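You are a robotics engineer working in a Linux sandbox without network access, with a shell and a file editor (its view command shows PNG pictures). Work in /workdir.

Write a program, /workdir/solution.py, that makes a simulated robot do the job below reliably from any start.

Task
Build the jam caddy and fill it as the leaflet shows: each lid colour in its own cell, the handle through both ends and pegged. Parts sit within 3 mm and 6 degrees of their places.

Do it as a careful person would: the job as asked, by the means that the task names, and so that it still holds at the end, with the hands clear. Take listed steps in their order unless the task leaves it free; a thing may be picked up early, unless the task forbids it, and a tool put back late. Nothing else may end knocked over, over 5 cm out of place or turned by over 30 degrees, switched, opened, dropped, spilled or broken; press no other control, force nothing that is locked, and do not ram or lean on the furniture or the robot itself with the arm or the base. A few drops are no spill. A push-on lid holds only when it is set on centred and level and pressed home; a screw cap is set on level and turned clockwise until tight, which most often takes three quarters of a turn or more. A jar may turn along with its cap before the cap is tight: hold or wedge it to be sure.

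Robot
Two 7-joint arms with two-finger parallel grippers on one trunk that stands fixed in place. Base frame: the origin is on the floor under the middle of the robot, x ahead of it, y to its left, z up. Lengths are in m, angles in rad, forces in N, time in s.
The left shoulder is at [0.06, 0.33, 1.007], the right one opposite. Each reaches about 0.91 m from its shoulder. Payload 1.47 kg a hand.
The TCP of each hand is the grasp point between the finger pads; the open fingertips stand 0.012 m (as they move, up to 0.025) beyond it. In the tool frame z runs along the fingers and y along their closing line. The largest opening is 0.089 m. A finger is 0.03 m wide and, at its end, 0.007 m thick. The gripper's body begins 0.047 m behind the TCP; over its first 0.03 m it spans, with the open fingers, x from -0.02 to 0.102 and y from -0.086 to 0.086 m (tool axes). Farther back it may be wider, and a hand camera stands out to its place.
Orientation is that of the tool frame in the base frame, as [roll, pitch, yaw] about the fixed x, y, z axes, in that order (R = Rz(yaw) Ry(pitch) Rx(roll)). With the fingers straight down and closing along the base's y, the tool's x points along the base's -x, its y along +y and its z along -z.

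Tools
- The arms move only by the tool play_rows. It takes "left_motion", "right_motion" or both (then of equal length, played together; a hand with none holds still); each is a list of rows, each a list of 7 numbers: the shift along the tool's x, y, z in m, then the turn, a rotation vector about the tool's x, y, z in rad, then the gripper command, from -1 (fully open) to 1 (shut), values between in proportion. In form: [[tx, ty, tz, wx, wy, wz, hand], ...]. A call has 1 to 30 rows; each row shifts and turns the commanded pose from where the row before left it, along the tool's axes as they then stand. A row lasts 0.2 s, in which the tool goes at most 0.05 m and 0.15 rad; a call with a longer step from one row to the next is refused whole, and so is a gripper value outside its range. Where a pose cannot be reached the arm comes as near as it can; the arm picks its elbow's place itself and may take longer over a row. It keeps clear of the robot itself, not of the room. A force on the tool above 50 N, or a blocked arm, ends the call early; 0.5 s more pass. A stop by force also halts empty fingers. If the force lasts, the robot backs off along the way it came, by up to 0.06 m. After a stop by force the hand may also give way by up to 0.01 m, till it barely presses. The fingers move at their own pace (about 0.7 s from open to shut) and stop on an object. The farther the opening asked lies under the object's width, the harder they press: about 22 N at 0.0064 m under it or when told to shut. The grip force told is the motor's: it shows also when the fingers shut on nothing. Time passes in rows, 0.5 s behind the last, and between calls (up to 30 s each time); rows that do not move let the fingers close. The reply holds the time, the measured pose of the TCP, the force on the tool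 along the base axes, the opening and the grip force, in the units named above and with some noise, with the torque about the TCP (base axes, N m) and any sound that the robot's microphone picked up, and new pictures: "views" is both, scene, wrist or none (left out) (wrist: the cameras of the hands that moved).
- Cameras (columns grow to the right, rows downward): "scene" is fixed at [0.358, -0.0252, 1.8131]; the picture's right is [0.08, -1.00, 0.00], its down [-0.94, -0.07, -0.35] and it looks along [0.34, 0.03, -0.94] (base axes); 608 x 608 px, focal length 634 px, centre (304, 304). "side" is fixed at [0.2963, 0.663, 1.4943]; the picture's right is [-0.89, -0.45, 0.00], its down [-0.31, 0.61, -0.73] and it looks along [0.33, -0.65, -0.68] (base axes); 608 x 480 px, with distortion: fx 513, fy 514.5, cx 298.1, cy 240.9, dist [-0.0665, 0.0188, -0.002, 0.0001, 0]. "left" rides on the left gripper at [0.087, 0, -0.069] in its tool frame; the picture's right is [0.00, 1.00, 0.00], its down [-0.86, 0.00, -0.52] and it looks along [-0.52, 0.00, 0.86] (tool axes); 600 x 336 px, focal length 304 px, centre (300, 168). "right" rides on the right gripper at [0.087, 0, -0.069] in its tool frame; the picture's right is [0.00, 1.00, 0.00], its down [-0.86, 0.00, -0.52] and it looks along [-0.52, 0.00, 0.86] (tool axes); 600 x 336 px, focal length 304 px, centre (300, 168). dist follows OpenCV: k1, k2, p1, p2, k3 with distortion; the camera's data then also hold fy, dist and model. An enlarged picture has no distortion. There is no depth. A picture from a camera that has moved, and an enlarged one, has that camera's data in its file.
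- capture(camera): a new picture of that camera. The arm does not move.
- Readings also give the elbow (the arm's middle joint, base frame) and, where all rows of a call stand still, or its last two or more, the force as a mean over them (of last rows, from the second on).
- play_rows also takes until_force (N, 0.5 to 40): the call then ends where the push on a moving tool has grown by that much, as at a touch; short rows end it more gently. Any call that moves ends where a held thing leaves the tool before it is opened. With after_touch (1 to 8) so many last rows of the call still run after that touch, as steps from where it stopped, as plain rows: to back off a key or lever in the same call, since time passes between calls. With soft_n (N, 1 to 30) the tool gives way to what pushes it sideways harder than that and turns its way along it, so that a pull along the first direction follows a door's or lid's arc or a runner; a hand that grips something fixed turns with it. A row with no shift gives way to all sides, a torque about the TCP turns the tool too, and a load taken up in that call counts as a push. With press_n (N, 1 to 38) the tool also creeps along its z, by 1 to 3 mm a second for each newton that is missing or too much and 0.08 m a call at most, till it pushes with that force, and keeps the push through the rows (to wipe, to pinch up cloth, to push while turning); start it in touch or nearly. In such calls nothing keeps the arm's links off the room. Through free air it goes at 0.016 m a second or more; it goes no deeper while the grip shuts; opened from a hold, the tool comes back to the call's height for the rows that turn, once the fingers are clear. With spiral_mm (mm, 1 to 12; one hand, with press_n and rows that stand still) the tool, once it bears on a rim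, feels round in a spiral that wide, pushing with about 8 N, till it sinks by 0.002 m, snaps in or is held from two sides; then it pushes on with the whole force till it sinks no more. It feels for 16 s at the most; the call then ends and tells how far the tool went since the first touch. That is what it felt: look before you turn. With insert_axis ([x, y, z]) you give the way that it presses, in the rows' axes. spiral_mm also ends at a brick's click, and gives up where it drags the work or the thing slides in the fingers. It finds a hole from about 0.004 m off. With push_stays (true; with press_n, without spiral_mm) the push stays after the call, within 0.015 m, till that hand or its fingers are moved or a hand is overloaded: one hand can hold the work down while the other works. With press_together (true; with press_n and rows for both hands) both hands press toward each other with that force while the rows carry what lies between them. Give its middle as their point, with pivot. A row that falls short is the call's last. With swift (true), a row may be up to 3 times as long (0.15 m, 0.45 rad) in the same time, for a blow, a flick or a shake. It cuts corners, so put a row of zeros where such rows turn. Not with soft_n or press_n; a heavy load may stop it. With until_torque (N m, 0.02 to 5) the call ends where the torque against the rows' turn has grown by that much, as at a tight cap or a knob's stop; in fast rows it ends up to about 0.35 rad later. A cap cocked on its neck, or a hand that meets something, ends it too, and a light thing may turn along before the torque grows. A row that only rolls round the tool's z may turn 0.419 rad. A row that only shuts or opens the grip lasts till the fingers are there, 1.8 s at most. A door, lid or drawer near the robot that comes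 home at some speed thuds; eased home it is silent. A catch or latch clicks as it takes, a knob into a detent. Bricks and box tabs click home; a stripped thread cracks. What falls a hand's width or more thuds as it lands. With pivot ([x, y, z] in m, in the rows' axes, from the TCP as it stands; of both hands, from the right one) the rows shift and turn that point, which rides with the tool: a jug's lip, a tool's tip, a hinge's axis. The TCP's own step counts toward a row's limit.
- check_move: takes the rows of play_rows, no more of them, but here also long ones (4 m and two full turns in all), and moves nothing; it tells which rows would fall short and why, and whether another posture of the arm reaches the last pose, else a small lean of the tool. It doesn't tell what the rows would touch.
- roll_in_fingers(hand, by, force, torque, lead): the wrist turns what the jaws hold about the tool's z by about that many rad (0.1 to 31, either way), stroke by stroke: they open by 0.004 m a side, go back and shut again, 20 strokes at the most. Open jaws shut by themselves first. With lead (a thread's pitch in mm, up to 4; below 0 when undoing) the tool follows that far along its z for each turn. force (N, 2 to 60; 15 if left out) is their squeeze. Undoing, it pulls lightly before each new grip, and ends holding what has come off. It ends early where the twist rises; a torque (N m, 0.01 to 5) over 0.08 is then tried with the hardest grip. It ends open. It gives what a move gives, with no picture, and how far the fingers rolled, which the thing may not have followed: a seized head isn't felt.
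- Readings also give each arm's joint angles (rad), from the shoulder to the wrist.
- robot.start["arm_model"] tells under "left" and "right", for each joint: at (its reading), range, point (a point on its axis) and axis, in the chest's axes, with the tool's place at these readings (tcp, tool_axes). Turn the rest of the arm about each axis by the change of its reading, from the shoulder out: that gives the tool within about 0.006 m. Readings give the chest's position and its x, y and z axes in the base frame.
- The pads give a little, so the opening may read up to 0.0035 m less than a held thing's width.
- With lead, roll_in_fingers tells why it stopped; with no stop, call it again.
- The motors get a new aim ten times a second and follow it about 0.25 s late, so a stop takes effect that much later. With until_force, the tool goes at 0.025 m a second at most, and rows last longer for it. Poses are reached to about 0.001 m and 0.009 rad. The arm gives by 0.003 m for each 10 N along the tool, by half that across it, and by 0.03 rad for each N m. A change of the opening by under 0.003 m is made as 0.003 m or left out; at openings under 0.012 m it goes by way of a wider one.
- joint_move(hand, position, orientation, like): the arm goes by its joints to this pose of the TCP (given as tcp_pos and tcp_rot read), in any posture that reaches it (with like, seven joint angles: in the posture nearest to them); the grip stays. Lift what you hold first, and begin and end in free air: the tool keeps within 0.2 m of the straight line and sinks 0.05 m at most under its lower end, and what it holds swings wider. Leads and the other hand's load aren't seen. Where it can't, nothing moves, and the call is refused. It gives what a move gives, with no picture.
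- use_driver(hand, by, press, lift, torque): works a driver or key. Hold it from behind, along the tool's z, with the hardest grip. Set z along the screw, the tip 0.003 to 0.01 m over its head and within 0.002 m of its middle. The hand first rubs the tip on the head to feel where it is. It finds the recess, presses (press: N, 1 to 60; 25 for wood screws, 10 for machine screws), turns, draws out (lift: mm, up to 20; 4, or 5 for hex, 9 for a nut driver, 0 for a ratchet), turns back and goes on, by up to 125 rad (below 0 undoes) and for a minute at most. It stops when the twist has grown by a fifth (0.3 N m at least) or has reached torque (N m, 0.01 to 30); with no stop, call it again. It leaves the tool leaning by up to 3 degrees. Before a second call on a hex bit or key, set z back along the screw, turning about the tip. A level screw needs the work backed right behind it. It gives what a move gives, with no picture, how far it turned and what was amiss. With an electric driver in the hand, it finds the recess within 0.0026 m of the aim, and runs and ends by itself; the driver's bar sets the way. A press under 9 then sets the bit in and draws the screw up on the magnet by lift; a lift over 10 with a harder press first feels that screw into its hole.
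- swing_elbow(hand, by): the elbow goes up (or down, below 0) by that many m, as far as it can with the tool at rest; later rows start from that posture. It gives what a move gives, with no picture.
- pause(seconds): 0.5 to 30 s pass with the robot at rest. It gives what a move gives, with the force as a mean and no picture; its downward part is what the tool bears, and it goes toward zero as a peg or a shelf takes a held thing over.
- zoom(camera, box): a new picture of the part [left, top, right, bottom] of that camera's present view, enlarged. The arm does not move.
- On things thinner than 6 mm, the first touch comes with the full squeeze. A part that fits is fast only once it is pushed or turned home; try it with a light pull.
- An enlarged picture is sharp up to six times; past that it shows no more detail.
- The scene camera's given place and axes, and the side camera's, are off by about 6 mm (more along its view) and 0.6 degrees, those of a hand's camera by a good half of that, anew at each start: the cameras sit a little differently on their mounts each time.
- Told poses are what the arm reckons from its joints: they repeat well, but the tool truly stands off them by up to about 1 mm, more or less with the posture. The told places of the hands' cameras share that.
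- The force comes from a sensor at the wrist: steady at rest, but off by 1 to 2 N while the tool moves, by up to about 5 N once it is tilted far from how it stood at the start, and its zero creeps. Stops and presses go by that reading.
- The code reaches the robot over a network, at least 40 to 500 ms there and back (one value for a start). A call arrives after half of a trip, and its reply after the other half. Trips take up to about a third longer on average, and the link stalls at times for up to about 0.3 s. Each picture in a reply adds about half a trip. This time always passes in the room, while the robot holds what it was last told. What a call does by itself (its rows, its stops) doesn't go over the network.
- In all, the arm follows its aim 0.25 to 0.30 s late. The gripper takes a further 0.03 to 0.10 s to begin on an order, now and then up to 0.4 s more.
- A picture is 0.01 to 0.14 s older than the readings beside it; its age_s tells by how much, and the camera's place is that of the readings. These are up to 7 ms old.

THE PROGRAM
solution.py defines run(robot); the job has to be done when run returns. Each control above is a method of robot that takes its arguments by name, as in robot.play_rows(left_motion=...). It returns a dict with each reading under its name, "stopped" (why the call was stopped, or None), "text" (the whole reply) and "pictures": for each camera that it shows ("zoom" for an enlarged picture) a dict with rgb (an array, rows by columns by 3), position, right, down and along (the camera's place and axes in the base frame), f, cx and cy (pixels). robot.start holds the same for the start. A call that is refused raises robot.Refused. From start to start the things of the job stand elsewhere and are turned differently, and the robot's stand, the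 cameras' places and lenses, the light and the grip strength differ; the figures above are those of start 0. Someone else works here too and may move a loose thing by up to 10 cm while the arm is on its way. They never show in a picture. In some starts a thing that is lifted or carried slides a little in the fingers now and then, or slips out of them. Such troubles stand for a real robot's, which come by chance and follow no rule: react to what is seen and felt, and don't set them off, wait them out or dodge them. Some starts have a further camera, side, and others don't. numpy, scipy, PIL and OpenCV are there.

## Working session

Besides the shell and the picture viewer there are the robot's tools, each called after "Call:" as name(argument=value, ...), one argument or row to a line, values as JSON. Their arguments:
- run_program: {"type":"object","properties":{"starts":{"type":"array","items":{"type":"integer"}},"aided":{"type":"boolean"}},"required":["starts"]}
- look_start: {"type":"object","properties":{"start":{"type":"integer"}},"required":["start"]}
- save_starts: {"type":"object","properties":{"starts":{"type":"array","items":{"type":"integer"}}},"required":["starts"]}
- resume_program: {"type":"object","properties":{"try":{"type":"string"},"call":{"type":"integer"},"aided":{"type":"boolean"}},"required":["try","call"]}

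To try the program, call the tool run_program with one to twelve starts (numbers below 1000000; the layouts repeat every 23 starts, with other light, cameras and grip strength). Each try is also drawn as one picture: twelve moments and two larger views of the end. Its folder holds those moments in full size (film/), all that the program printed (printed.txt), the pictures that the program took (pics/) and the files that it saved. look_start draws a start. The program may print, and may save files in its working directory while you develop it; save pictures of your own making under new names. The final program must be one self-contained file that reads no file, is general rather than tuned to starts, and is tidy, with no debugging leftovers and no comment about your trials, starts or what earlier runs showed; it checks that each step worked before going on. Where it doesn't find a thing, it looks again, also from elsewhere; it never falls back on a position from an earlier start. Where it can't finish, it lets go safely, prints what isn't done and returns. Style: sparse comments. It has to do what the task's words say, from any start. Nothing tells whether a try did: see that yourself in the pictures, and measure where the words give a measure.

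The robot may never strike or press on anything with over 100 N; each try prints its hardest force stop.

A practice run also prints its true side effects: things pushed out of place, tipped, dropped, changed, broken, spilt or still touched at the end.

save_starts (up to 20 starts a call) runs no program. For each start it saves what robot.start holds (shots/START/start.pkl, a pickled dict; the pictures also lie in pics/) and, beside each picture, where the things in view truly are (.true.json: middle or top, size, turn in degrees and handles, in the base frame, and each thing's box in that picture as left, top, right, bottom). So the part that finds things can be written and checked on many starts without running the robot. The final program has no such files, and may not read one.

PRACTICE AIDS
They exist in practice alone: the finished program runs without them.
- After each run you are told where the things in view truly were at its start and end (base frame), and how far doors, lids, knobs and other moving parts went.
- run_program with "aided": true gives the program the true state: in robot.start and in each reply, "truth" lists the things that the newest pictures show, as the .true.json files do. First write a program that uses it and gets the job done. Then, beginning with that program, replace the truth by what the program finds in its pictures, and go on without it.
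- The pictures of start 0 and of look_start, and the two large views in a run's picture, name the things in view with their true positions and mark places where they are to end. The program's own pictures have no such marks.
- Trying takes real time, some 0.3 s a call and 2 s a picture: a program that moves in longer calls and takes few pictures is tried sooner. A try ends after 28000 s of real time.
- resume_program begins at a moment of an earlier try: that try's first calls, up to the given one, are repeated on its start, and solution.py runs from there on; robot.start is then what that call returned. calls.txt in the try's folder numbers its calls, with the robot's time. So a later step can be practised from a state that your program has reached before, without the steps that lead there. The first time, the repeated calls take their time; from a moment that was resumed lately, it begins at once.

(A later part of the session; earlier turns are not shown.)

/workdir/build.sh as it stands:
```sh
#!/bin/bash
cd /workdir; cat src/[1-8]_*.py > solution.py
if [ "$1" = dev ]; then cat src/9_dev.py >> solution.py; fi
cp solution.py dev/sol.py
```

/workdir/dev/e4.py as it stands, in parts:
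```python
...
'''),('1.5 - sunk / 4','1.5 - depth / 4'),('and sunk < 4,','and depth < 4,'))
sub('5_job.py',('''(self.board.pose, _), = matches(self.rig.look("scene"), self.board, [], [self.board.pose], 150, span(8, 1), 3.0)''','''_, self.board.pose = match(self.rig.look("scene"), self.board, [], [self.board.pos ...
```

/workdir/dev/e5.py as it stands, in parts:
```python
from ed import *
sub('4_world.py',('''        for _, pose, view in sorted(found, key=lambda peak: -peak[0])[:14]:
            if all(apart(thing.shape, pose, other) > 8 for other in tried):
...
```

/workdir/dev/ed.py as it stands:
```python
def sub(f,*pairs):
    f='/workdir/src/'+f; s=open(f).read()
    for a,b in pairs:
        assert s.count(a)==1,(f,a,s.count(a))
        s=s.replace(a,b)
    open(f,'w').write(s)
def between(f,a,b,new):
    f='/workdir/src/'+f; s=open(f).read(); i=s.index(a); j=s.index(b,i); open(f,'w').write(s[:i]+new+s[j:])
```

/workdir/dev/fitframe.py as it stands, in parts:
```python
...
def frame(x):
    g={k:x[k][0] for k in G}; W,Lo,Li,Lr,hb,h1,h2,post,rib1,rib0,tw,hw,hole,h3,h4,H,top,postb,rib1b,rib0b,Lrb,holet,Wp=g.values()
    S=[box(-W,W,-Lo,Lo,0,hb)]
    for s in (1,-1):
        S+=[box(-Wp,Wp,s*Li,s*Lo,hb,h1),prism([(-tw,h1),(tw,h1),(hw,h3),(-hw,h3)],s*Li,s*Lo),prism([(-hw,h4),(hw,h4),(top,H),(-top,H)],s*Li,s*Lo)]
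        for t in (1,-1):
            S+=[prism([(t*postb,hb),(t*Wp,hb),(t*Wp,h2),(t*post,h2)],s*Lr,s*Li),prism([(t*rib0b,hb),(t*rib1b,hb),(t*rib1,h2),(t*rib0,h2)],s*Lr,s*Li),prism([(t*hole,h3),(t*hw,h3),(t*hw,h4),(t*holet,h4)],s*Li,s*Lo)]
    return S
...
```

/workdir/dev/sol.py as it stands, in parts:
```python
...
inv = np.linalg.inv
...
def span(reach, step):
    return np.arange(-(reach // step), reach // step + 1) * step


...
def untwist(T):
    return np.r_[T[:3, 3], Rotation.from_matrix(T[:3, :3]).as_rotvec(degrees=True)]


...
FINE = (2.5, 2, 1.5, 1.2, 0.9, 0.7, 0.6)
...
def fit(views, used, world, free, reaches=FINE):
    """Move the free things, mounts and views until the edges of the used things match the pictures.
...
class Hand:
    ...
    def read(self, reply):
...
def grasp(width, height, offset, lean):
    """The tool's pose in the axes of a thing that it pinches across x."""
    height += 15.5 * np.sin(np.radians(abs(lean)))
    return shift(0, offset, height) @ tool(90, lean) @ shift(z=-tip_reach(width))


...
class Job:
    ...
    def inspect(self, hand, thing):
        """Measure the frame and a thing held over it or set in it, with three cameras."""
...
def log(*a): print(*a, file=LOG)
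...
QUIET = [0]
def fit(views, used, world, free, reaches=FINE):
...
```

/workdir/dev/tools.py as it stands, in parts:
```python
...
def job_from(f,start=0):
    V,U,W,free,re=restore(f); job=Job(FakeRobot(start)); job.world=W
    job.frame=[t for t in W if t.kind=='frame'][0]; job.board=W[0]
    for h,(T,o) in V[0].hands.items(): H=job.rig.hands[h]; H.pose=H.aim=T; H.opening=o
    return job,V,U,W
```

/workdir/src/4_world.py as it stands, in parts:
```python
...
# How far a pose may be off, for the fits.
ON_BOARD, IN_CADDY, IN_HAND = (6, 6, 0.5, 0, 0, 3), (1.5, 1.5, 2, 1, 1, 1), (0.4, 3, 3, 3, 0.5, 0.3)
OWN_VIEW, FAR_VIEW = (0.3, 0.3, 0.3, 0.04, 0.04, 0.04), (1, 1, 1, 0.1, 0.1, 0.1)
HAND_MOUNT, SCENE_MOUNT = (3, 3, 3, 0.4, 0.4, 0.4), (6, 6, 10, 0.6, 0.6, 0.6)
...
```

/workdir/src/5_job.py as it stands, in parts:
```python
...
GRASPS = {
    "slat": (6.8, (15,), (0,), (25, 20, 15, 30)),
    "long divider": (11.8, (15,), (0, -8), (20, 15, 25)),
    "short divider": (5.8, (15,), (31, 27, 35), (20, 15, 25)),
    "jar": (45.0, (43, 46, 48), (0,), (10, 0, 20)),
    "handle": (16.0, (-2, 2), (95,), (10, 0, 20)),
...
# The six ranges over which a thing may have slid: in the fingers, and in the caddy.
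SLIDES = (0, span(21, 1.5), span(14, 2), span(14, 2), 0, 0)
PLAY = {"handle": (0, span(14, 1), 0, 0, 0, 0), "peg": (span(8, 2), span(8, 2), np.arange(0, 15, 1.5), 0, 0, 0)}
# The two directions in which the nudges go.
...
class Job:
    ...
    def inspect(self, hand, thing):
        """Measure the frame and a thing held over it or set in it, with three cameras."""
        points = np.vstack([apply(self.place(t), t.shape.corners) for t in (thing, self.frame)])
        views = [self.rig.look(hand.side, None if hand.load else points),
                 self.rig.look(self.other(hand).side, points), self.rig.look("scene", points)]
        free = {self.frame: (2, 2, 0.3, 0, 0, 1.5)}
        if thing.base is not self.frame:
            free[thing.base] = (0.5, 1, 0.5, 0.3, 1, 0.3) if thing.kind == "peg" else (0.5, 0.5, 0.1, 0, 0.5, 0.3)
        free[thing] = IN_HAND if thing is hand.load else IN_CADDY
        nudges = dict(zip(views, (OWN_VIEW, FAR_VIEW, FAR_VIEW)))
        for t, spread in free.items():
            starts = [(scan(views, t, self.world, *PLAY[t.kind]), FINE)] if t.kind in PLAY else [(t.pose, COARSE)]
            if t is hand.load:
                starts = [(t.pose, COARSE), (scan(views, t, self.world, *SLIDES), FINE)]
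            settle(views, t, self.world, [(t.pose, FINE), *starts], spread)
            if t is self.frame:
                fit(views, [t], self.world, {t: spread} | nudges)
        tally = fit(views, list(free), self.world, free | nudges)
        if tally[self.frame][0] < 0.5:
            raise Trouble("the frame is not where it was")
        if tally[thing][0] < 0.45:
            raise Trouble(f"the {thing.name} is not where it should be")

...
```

View /tmp/v.png

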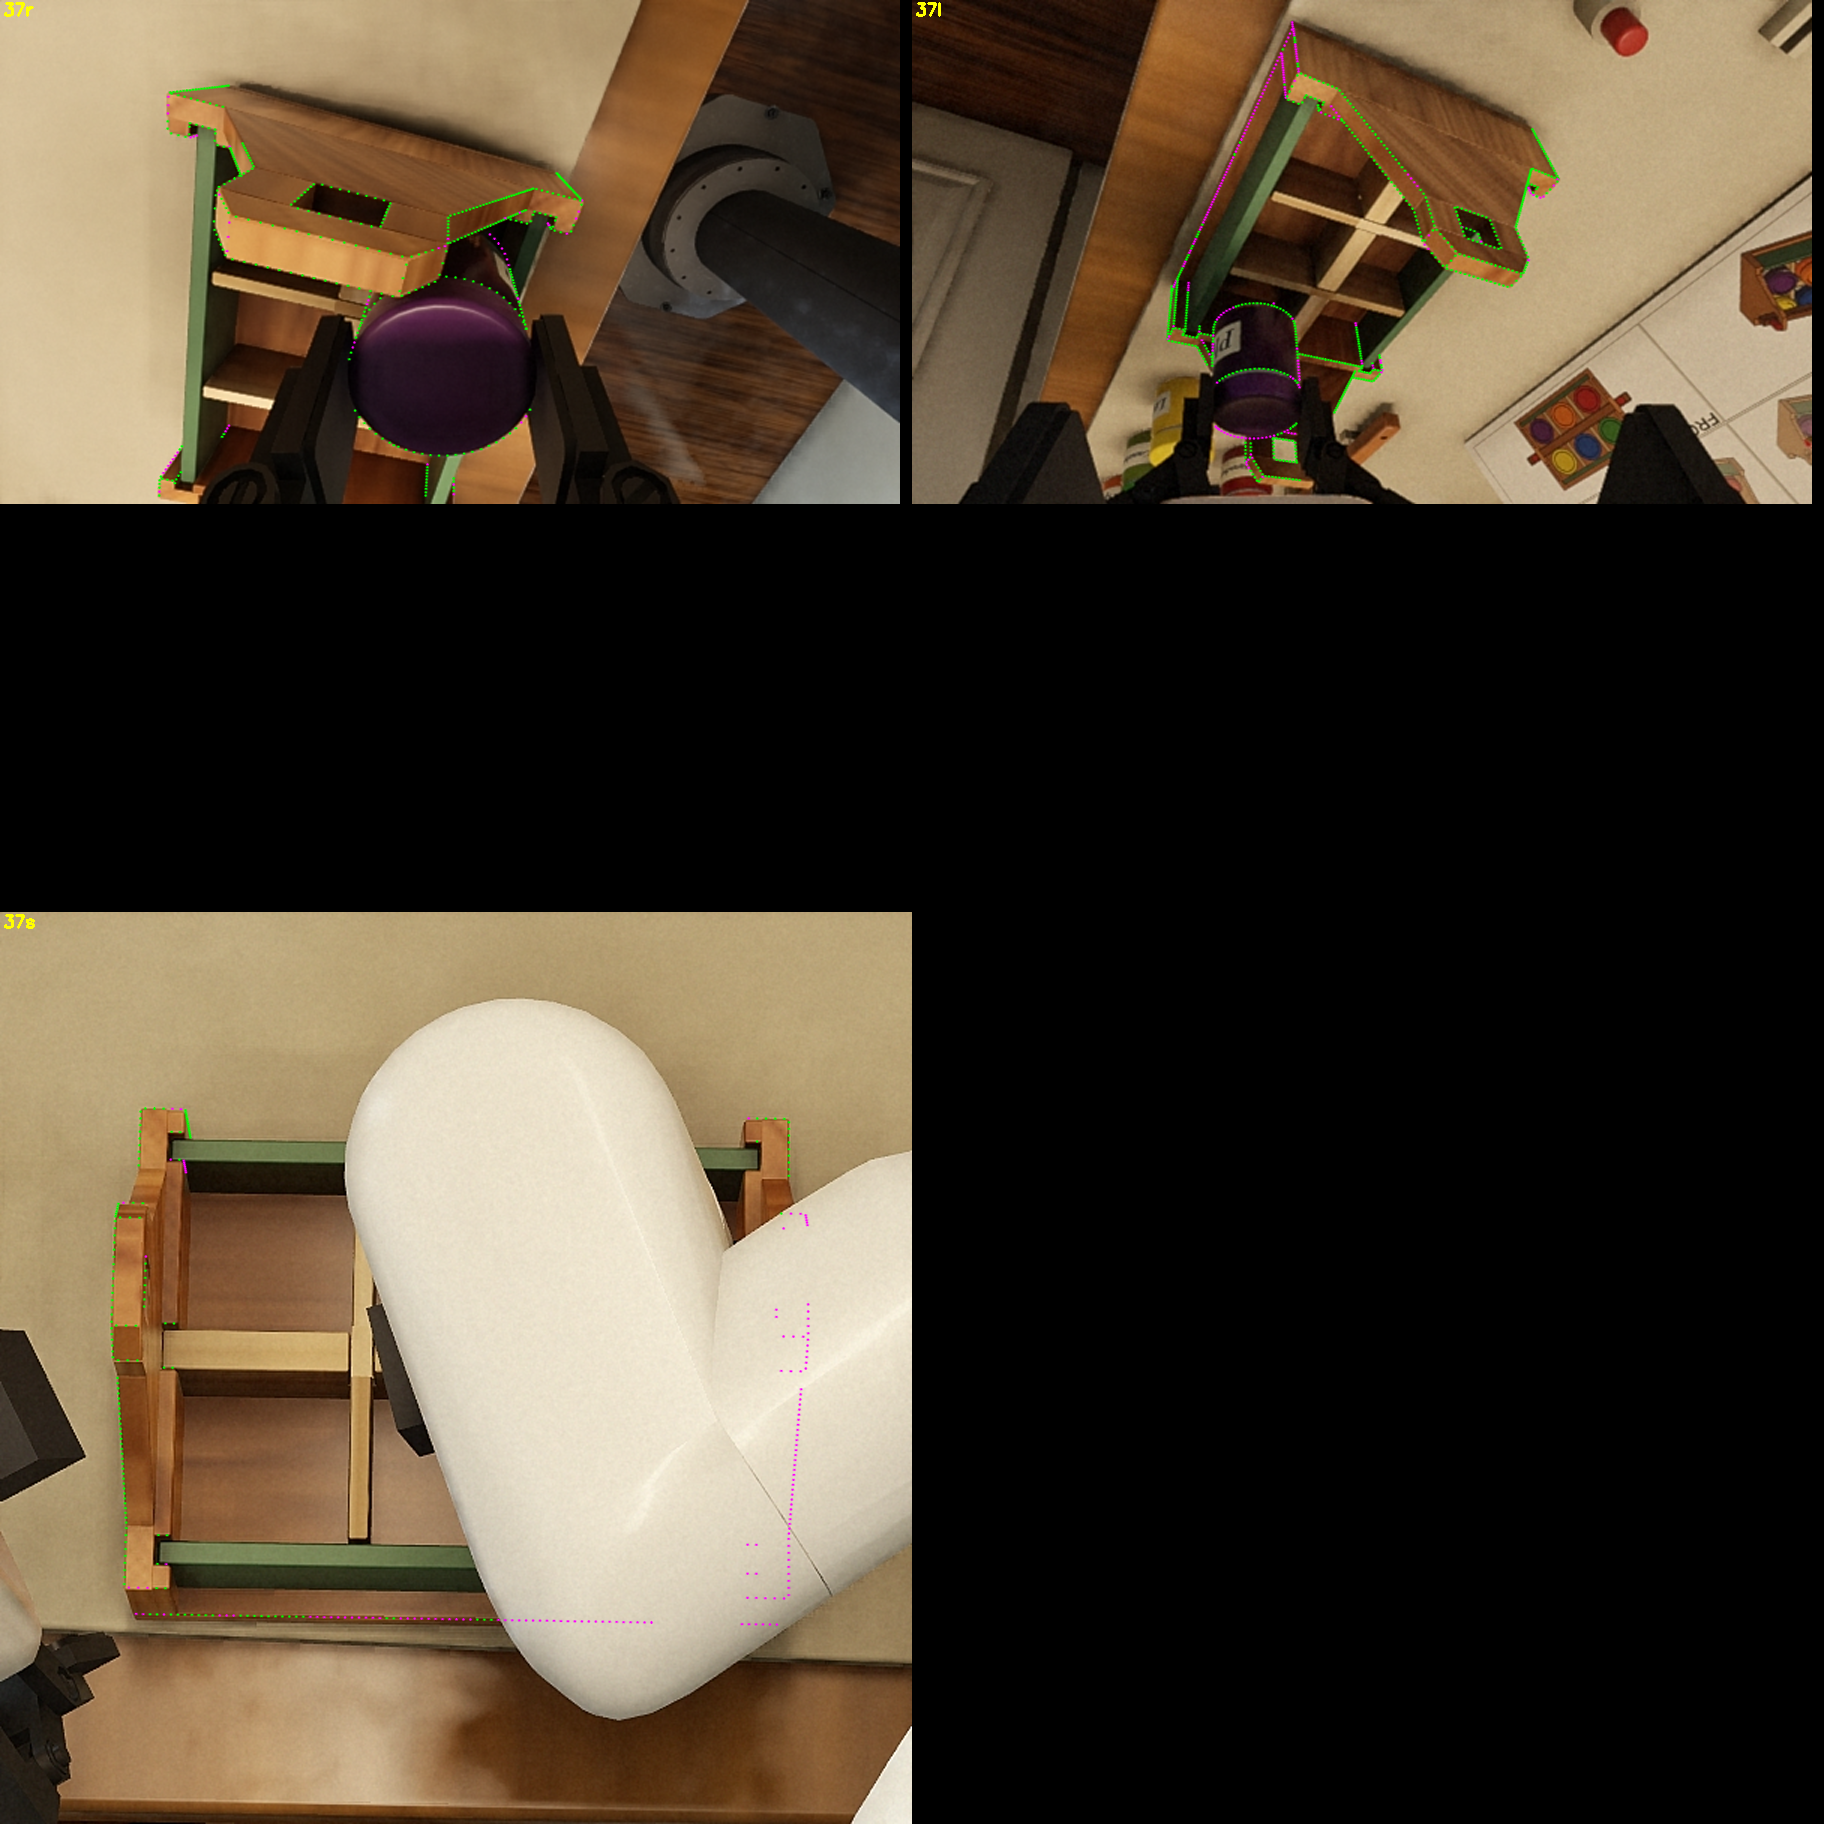

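```bash
cd /workdir; python - <<'E'
import sys; sys.path.insert(0,'dev')
from ed import *
sub('4_world.py',
("""ON_BOARD, IN_CADDY, IN_HAND = (6, 6, 0.5, 0, 0, 3), (1.5, 1.5, 2, 1, 1, 1), (0.4, 3, 3, 3, 0.5, 0.3)
""","""ON_BOARD, IN_CADDY = (6, 6, 0.5, 0, 0, 3), (1.5, 1.5, 2, 1, 1, 1)
IN_HAND, HANGING = (0.4, 3, 3, 3, 0.5, 0.3), (0.4, 3, 3, 0.25, 0.25, 0.3)
"""))
sub('5_job.py',
("""        free[thing] = IN_HAND if thing is hand.load else IN_CADDY
""","""        free[thing] = IN_CADDY if thing is not hand.load else HANGING if thing.kind == "jar" else IN_HAND
"""))
E
./build.sh dev; cat dev/t67.py; sed -n 1,45p runs/024_start106/log.txt | grep -v "^  #" | cut -c1-170
```

```text
# replay inspect() on the saved confirm views, from the pose at which the thing was expected
from tools import *
import sol,re,glob; sol.QUIET[0]=9; sol.log=lambda *a:0
from multiprocessing import Pool
def one(a):
    run,n=a; job,V,U,W=job_from(f'/workdir/runs/{run}/fit{n:03d}.pkl'); t=U[-1]
    if not isinstance(t.parent,Thing): return None
    for v in V: v.nudge=np.eye(4)
    t.base=t.parent; z={'short divider':0,'handle':HOLE_Z-8,'peg':16-PEG_SHAFT}.get(t.kind,FLOOR)
    old=t.pose[2,3]-z; t.pose=raised(t.pose,-old+1); it=iter(V); job.rig.look=lambda *a:next(it)
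    try: job.inspect(job.rig.hands[V[0].camera],t)
    except Trouble as e: return (run,n,t.kind,old,99)
    return (run,n,t.kind,old,t.pose[2,3]-z)
if __name__=='__main__':
    A=[]
    for d in sorted(glob.glob('/workdir/runs/022*'))[int(sys.argv[1]):int(sys.argv[2])]:
        L=open(d+'/log.txt').read(); A+=[(d.split('/')[-1],int(n)) for n in re.findall(r' fit(\d+) .*\n(?:   => |TROUBLE the .* sit)',L)]
    with Pool(2) as P: R=[r for r in P.map(one,A) if r]
    for k in sorted({r[2] for r in R}):
        a=np.array([r[3:] for r in R if r[2]==k]); print(k,len(a),'old',a[:,0].mean().round(2),a[:,0].std().round(2),np.abs(a[:,0]).max().round(1),'new',a[:,1].mean().round(2),a[:,1].std().round(2),np.abs(a[:,1]).max().round(1))
    print([(r[0][-2:],r[1],r[2],round(r[3],1),round(r[4],1)) for r in R if max(abs(r[3]),abs(r[4]))>2])
survey  [call 0, 0s]
 sight3 frame r15 True 0.93 0.67 (729.7,-58.4,731.2 h3.27 t0.0) moved 1.0
calibrate left [call 7, 17s]
 register True 0.94/708 mount [ 0.06  0.23 -6.72  0.33  0.12 -0.02] frame (740.1,-62.5,731.0 h3.21 t0.0)
calibrate right [call 11, 28s]
 register True 0.92/716 mount [ 0.53 -3.12  0.86  0.17 -0.12  0.03] frame (741.7,-62.3,730.9 h2.82 t0.0)
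draw_frame_near  [call 15, 40s]
 sight8 frame r30 True 0.85 0.67 (738.1,-62.6,731.3 h3.12 t0.0) moved 4.2
 sight9 frame r0 True 0.90 0.60 (738.1,-62.6,731.3 h3.06 t0.0) moved 0.2
 sight10 frame r30 True 0.86 0.67 (611.4,-62.9,731.4 h0.37 t0.0) moved 2.0
calibrate left [call 27, 83s]
 register False 0.29/2846 mount [ 3.72  7.09 -7.46  0.5   0.03 -0.51] frame (609.7,-56.8,731.0 h1.01 t0.0)
TROUBLE the frame does not match its pictures
clear_hands  [call 37, 144s]
survey  [call 41, 160s]
 sight16 frame r15 True 0.94 0.67 (608.5,-136.4,731.6 h0.30 t0.0) moved 10.0
calibrate left [call 46, 173s]
```

```bash
cd /workdir/dev; cat > t77.py <<'E'
from tools import *
import sol,re,glob; sol.QUIET[0]=9; sol.log=lambda *a:0
for d in sorted(glob.glob('/workdir/runs/024*')):
    blk=[b for b in open(d+'/log.txt').read().split('\nset_in ') if b.startswith('purple')][0].split('release')[0]
    ns=[int(n) for n in re.findall(r' fit(\d+) frame.*purple jar',blk)]; P=P0=inv(grasp(45.0,43,0,10)); out=[]
    for n in ns:
        job,V,U,W=job_from(f'{d}/fit{n:03d}.pkl'); t=U[-1]; old=t.pose; t.pose=P; t.base=job.frame; job.right.load=t
        for v in V: v.nudge=np.eye(4)
        it=iter(V); job.rig.look=lambda *a:next(it); job.inspect(job.right,t); P=t.pose
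    print(d[-3:],len(ns),'old',untwist(inv(P0)@old)[:4].round(1),'new',untwist(inv(P0)@P)[:4].round(1))
E
python t77.py
```

```text
100 2 old [ 0.2 -2.7  1.7 -2.1] new [ 0.3 -2.9  1.6 -2.2]
101 2 old [-0.1 -2.4  0.6  0.1] new [-0.  -3.4  0.1 -2.3]
102 2 old [-0.3 -3.3  2.8 -2.3] new [-0.3 -3.3  2.9 -2.1]
103 2 old [ 0.4 -2.1  1.3 -1.2] new [ 0.5 -1.4  1.1 -0.4]
104 2 old [-0.  -2.7  1.8 -2.3] new [-0.  -2.7  1.8 -2.3]
105 2 old [-0.6 -3.1  2.7 -1.9] new [-0.6 -1.6  2.2 -0.1]
106 2 old [-0.5 -1.7  0.  -1.6] new [-0.4 -2.2  0.1 -1.9]
107 2 old [ 0.1 -0.8  2.5  1.2] new [ 0.2 -1.1  1.9 -0.3]
108 2 old [ 0.5 -3.8  4.6 -2.8] new [ 0.3 -3.2  4.4 -2.1]
109 2 old [-0.9 -2.1 -0.8 -1.6] new [-0.9 -2.4 -0.8 -1.8]
t98 3 old [ 0.1 -0.7  1.4 -2.6] new [ 0.2  0.   1.9 -0. ]
t99 3 old [ 0.  -3.2  1.8 -2.9] new [-0.1 -2.9  1.8 -2.3]
```

```bash
cd /workdir; python - <<'E'
import sys; sys.path.insert(0,'dev')
from ed import *
sub('5_job.py',
("""SLIDES = (0, span(21, 1.5), span(14, 2), span(14, 2), 0, 0)
""","""SLIDES = {kind: (0, span(21, 1.5), span(14, 2), 0 if kind == "jar" else span(14, 2), 0, 0) for kind in GRASPS}
"""),
("*SLIDES), FINE)]","*SLIDES[t.kind]), FINE)]"))
E
./build.sh dev; cd dev; python t77.py
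```

```text
100 2 old [ 0.2 -2.7  1.7 -2.1] new [ 0.3 -1.7  1.3 -0.6]
101 2 old [-0.1 -2.4  0.6  0.1] new [ 0.  -2.6  0.7 -0.1]
102 2 old [-0.3 -3.3  2.8 -2.3] new [-0.1 -1.8  2.5 -0.3]
103 2 old [ 0.4 -2.1  1.3 -1.2] new [ 0.4 -1.3  1.  -0.3]
104 2 old [-0.  -2.7  1.8 -2.3] new [ 0.  -1.1  1.2 -0.4]
105 2 old [-0.6 -3.1  2.7 -1.9] new [-0.6 -1.6  2.2 -0.1]
106 2 old [-0.5 -1.7  0.  -1.6] new [-0.  -0.6 -0.2 -0.2]
107 2 old [ 0.1 -0.8  2.5  1.2] new [ 0.2 -1.1  1.9 -0.3]
108 2 old [ 0.5 -3.8  4.6 -2.8] new [ 0.3 -2.4  4.9  0. ]
109 2 old [-0.9 -2.1 -0.8 -1.6] new [-0.9 -1.7 -0.2 -0. ]
t98 3 old [ 0.1 -0.7  1.4 -2.6] new [ 0.1  1.   0.9 -0.2]
t99 3 old [ 0.  -3.2  1.8 -2.9] new [-0.2 -1.8  2.1 -0.1]
```

```bash
cd /workdir; for d in runs/0{14,16,17,18,20,21,22,23,24}_start*; do [ -f $d/log.txt ] && awk -v d=${d#runs/} '/call [0-9]+,/{c=$(NF-1)} /^ sight[1-9].* r(30|130) True/ && $NF>18 {print d, $2,$3,$4, "moved",$NF, "call",c} /TROUBLE the frame/{print d,$0,"call",c}' $d/log.txt; done | cut -c1-110 | head -50
```

```text
014_start2 yellow jar r30 moved 18.8 call 312,
014_start4 frame r30 True moved 20.8 call 6,
014_start5 slat r30 True moved 24.3 call 37,
014_start5 slat r30 True moved 23.5 call 77,
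014_start5 long divider r30 moved 25.5 call 108,
014_start5 short divider r30 moved 25.2 call 144,
014_start5 short divider r30 moved 25.3 call 177,
014_start5 purple jar r30 moved 27.0 call 214,
014_start5 orange jar r30 moved 26.0 call 246,
014_start5 red jar r30 moved 27.3 call 277,
014_start5 yellow jar r30 moved 27.4 call 308,
014_start5 blue jar r30 moved 27.0 call 339,
014_start5 green jar r30 moved 26.0 call 369,
014_start5 handle r30 True moved 27.4 call 399,
014_start5 TROUBLE the frame is not where it was call 401,
014_start7 short divider r30 moved 23.6 call 130,
014_start7 short divider r30 moved 21.2 call 132,
017_start14 frame r30 True moved 19.0 call 6,
017_start16 frame r30 True moved 21.7 call 6,
017_start4 frame r30 True moved 20.9 call 6,
017_start9 TROUBLE the frame does not match its pictures call 18,
017_start9 frame r130 True moved 59.8 call 37,
018_start15 long divider r130 moved 119.8 call 45,
018_start24 frame r30 True moved 23.1 call 6,
018_start25 frame r130 True moved 83.2 call 6,
018_start27 frame r30 True moved 22.3 call 6,
018_start27 purple jar r130 moved 63.5 call 54,
018_start29 TROUBLE the frame cannot be brought within reach call 318,
018_start29 TROUBLE the frame cannot be brought within reach call 368,
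018_start29 TROUBLE the frame cannot be brought within reach call 418,
018_start30 TROUBLE the frame is not to be seen call 6,
018_start30 TROUBLE the frame is not to be seen call 19,
018_start30 TROUBLE the frame is not to be seen call 32,
018_start30 TROUBLE the frame is not to be seen call 45,
018_start30 TROUBLE the frame is not to be seen call 58,
018_start30 TROUBLE the frame is not to be seen call 71,
018_start33 frame r30 True moved 21.5 call 6,
020_start56 frame r30 True moved 18.2 call 7,
020_start56 TROUBLE the frame does not match its pictures call 19,
020_start56 frame r30 True moved 18.1 call 39,
020_start59 yellow jar r130 moved 65.5 call 312,
020_start63 frame r30 True moved 21.4 call 7,
020_start63 blue jar r30 moved 52.0 call 360,
020_start69 frame r30 True moved 27.5 call 7,
020_start69 purple jar r130 moved 85.9 call 267,
021_start72 TROUBLE the frame is not to be seen call 7,
021_start72 TROUBLE the frame is not to be seen call 21,
021_start72 TROUBLE the frame is not to be seen call 35,
021_start72 TROUBLE the frame is not to be seen call 49,
021_start72 TROUBLE the frame is not to be seen call 63,
```

```bash
cd /workdir && ls && ls dev | tr '\n' ' ' && wc -l src/*.py
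```

```text
build.sh
dev
fit001.pkl
keep
pics
runs
shots
solution.py
src
start0
__pycache__ cases.pkl cases.py ctl.py cv.py drops.023.json drops.old.json e1.py e2.py e3.py e4.py e5.py ed.py ez.py fit001.pkl fit002.pkl fit003.pkl fit004.pkl fit005.pkl fit006.pkl fit007.pkl fit008.pkl fit009.pkl fit010.pkl fit011.pkl fitframe.py geo.py ik.py kin.py lg.sh lib.py lp.sh mkdrops.py mos.py options_pegs.json.off park.py pegv.py show.py sim.py sol.py sv.sh sw.py t1.py t2.py t20.py t21.py t22.py t23.py t24.py t25.py t3.py t30.py t31.py t32.py t4.py t40.py t41.py t42.py t43.py t44.py t45.py t46.py t47.py t5.py t50.py t51.py t52.py t53.py t54.py t6.py t60.py t61.py t62.py t63.py t64.py t65.py t66.py t67.py t68.py t69.py t7.py t70.py t71.py t72.py t73.py t74.py t75.py t76.py t77.py t8.py t9.py tools.py tr.sh    267 src/1_geometry.py
   341 src/2_vision.py
   209 src/3_arm.py
   204 src/4_world.py
   862 src/5_job.py
   178 src/9_dev.py
  2061 total
```

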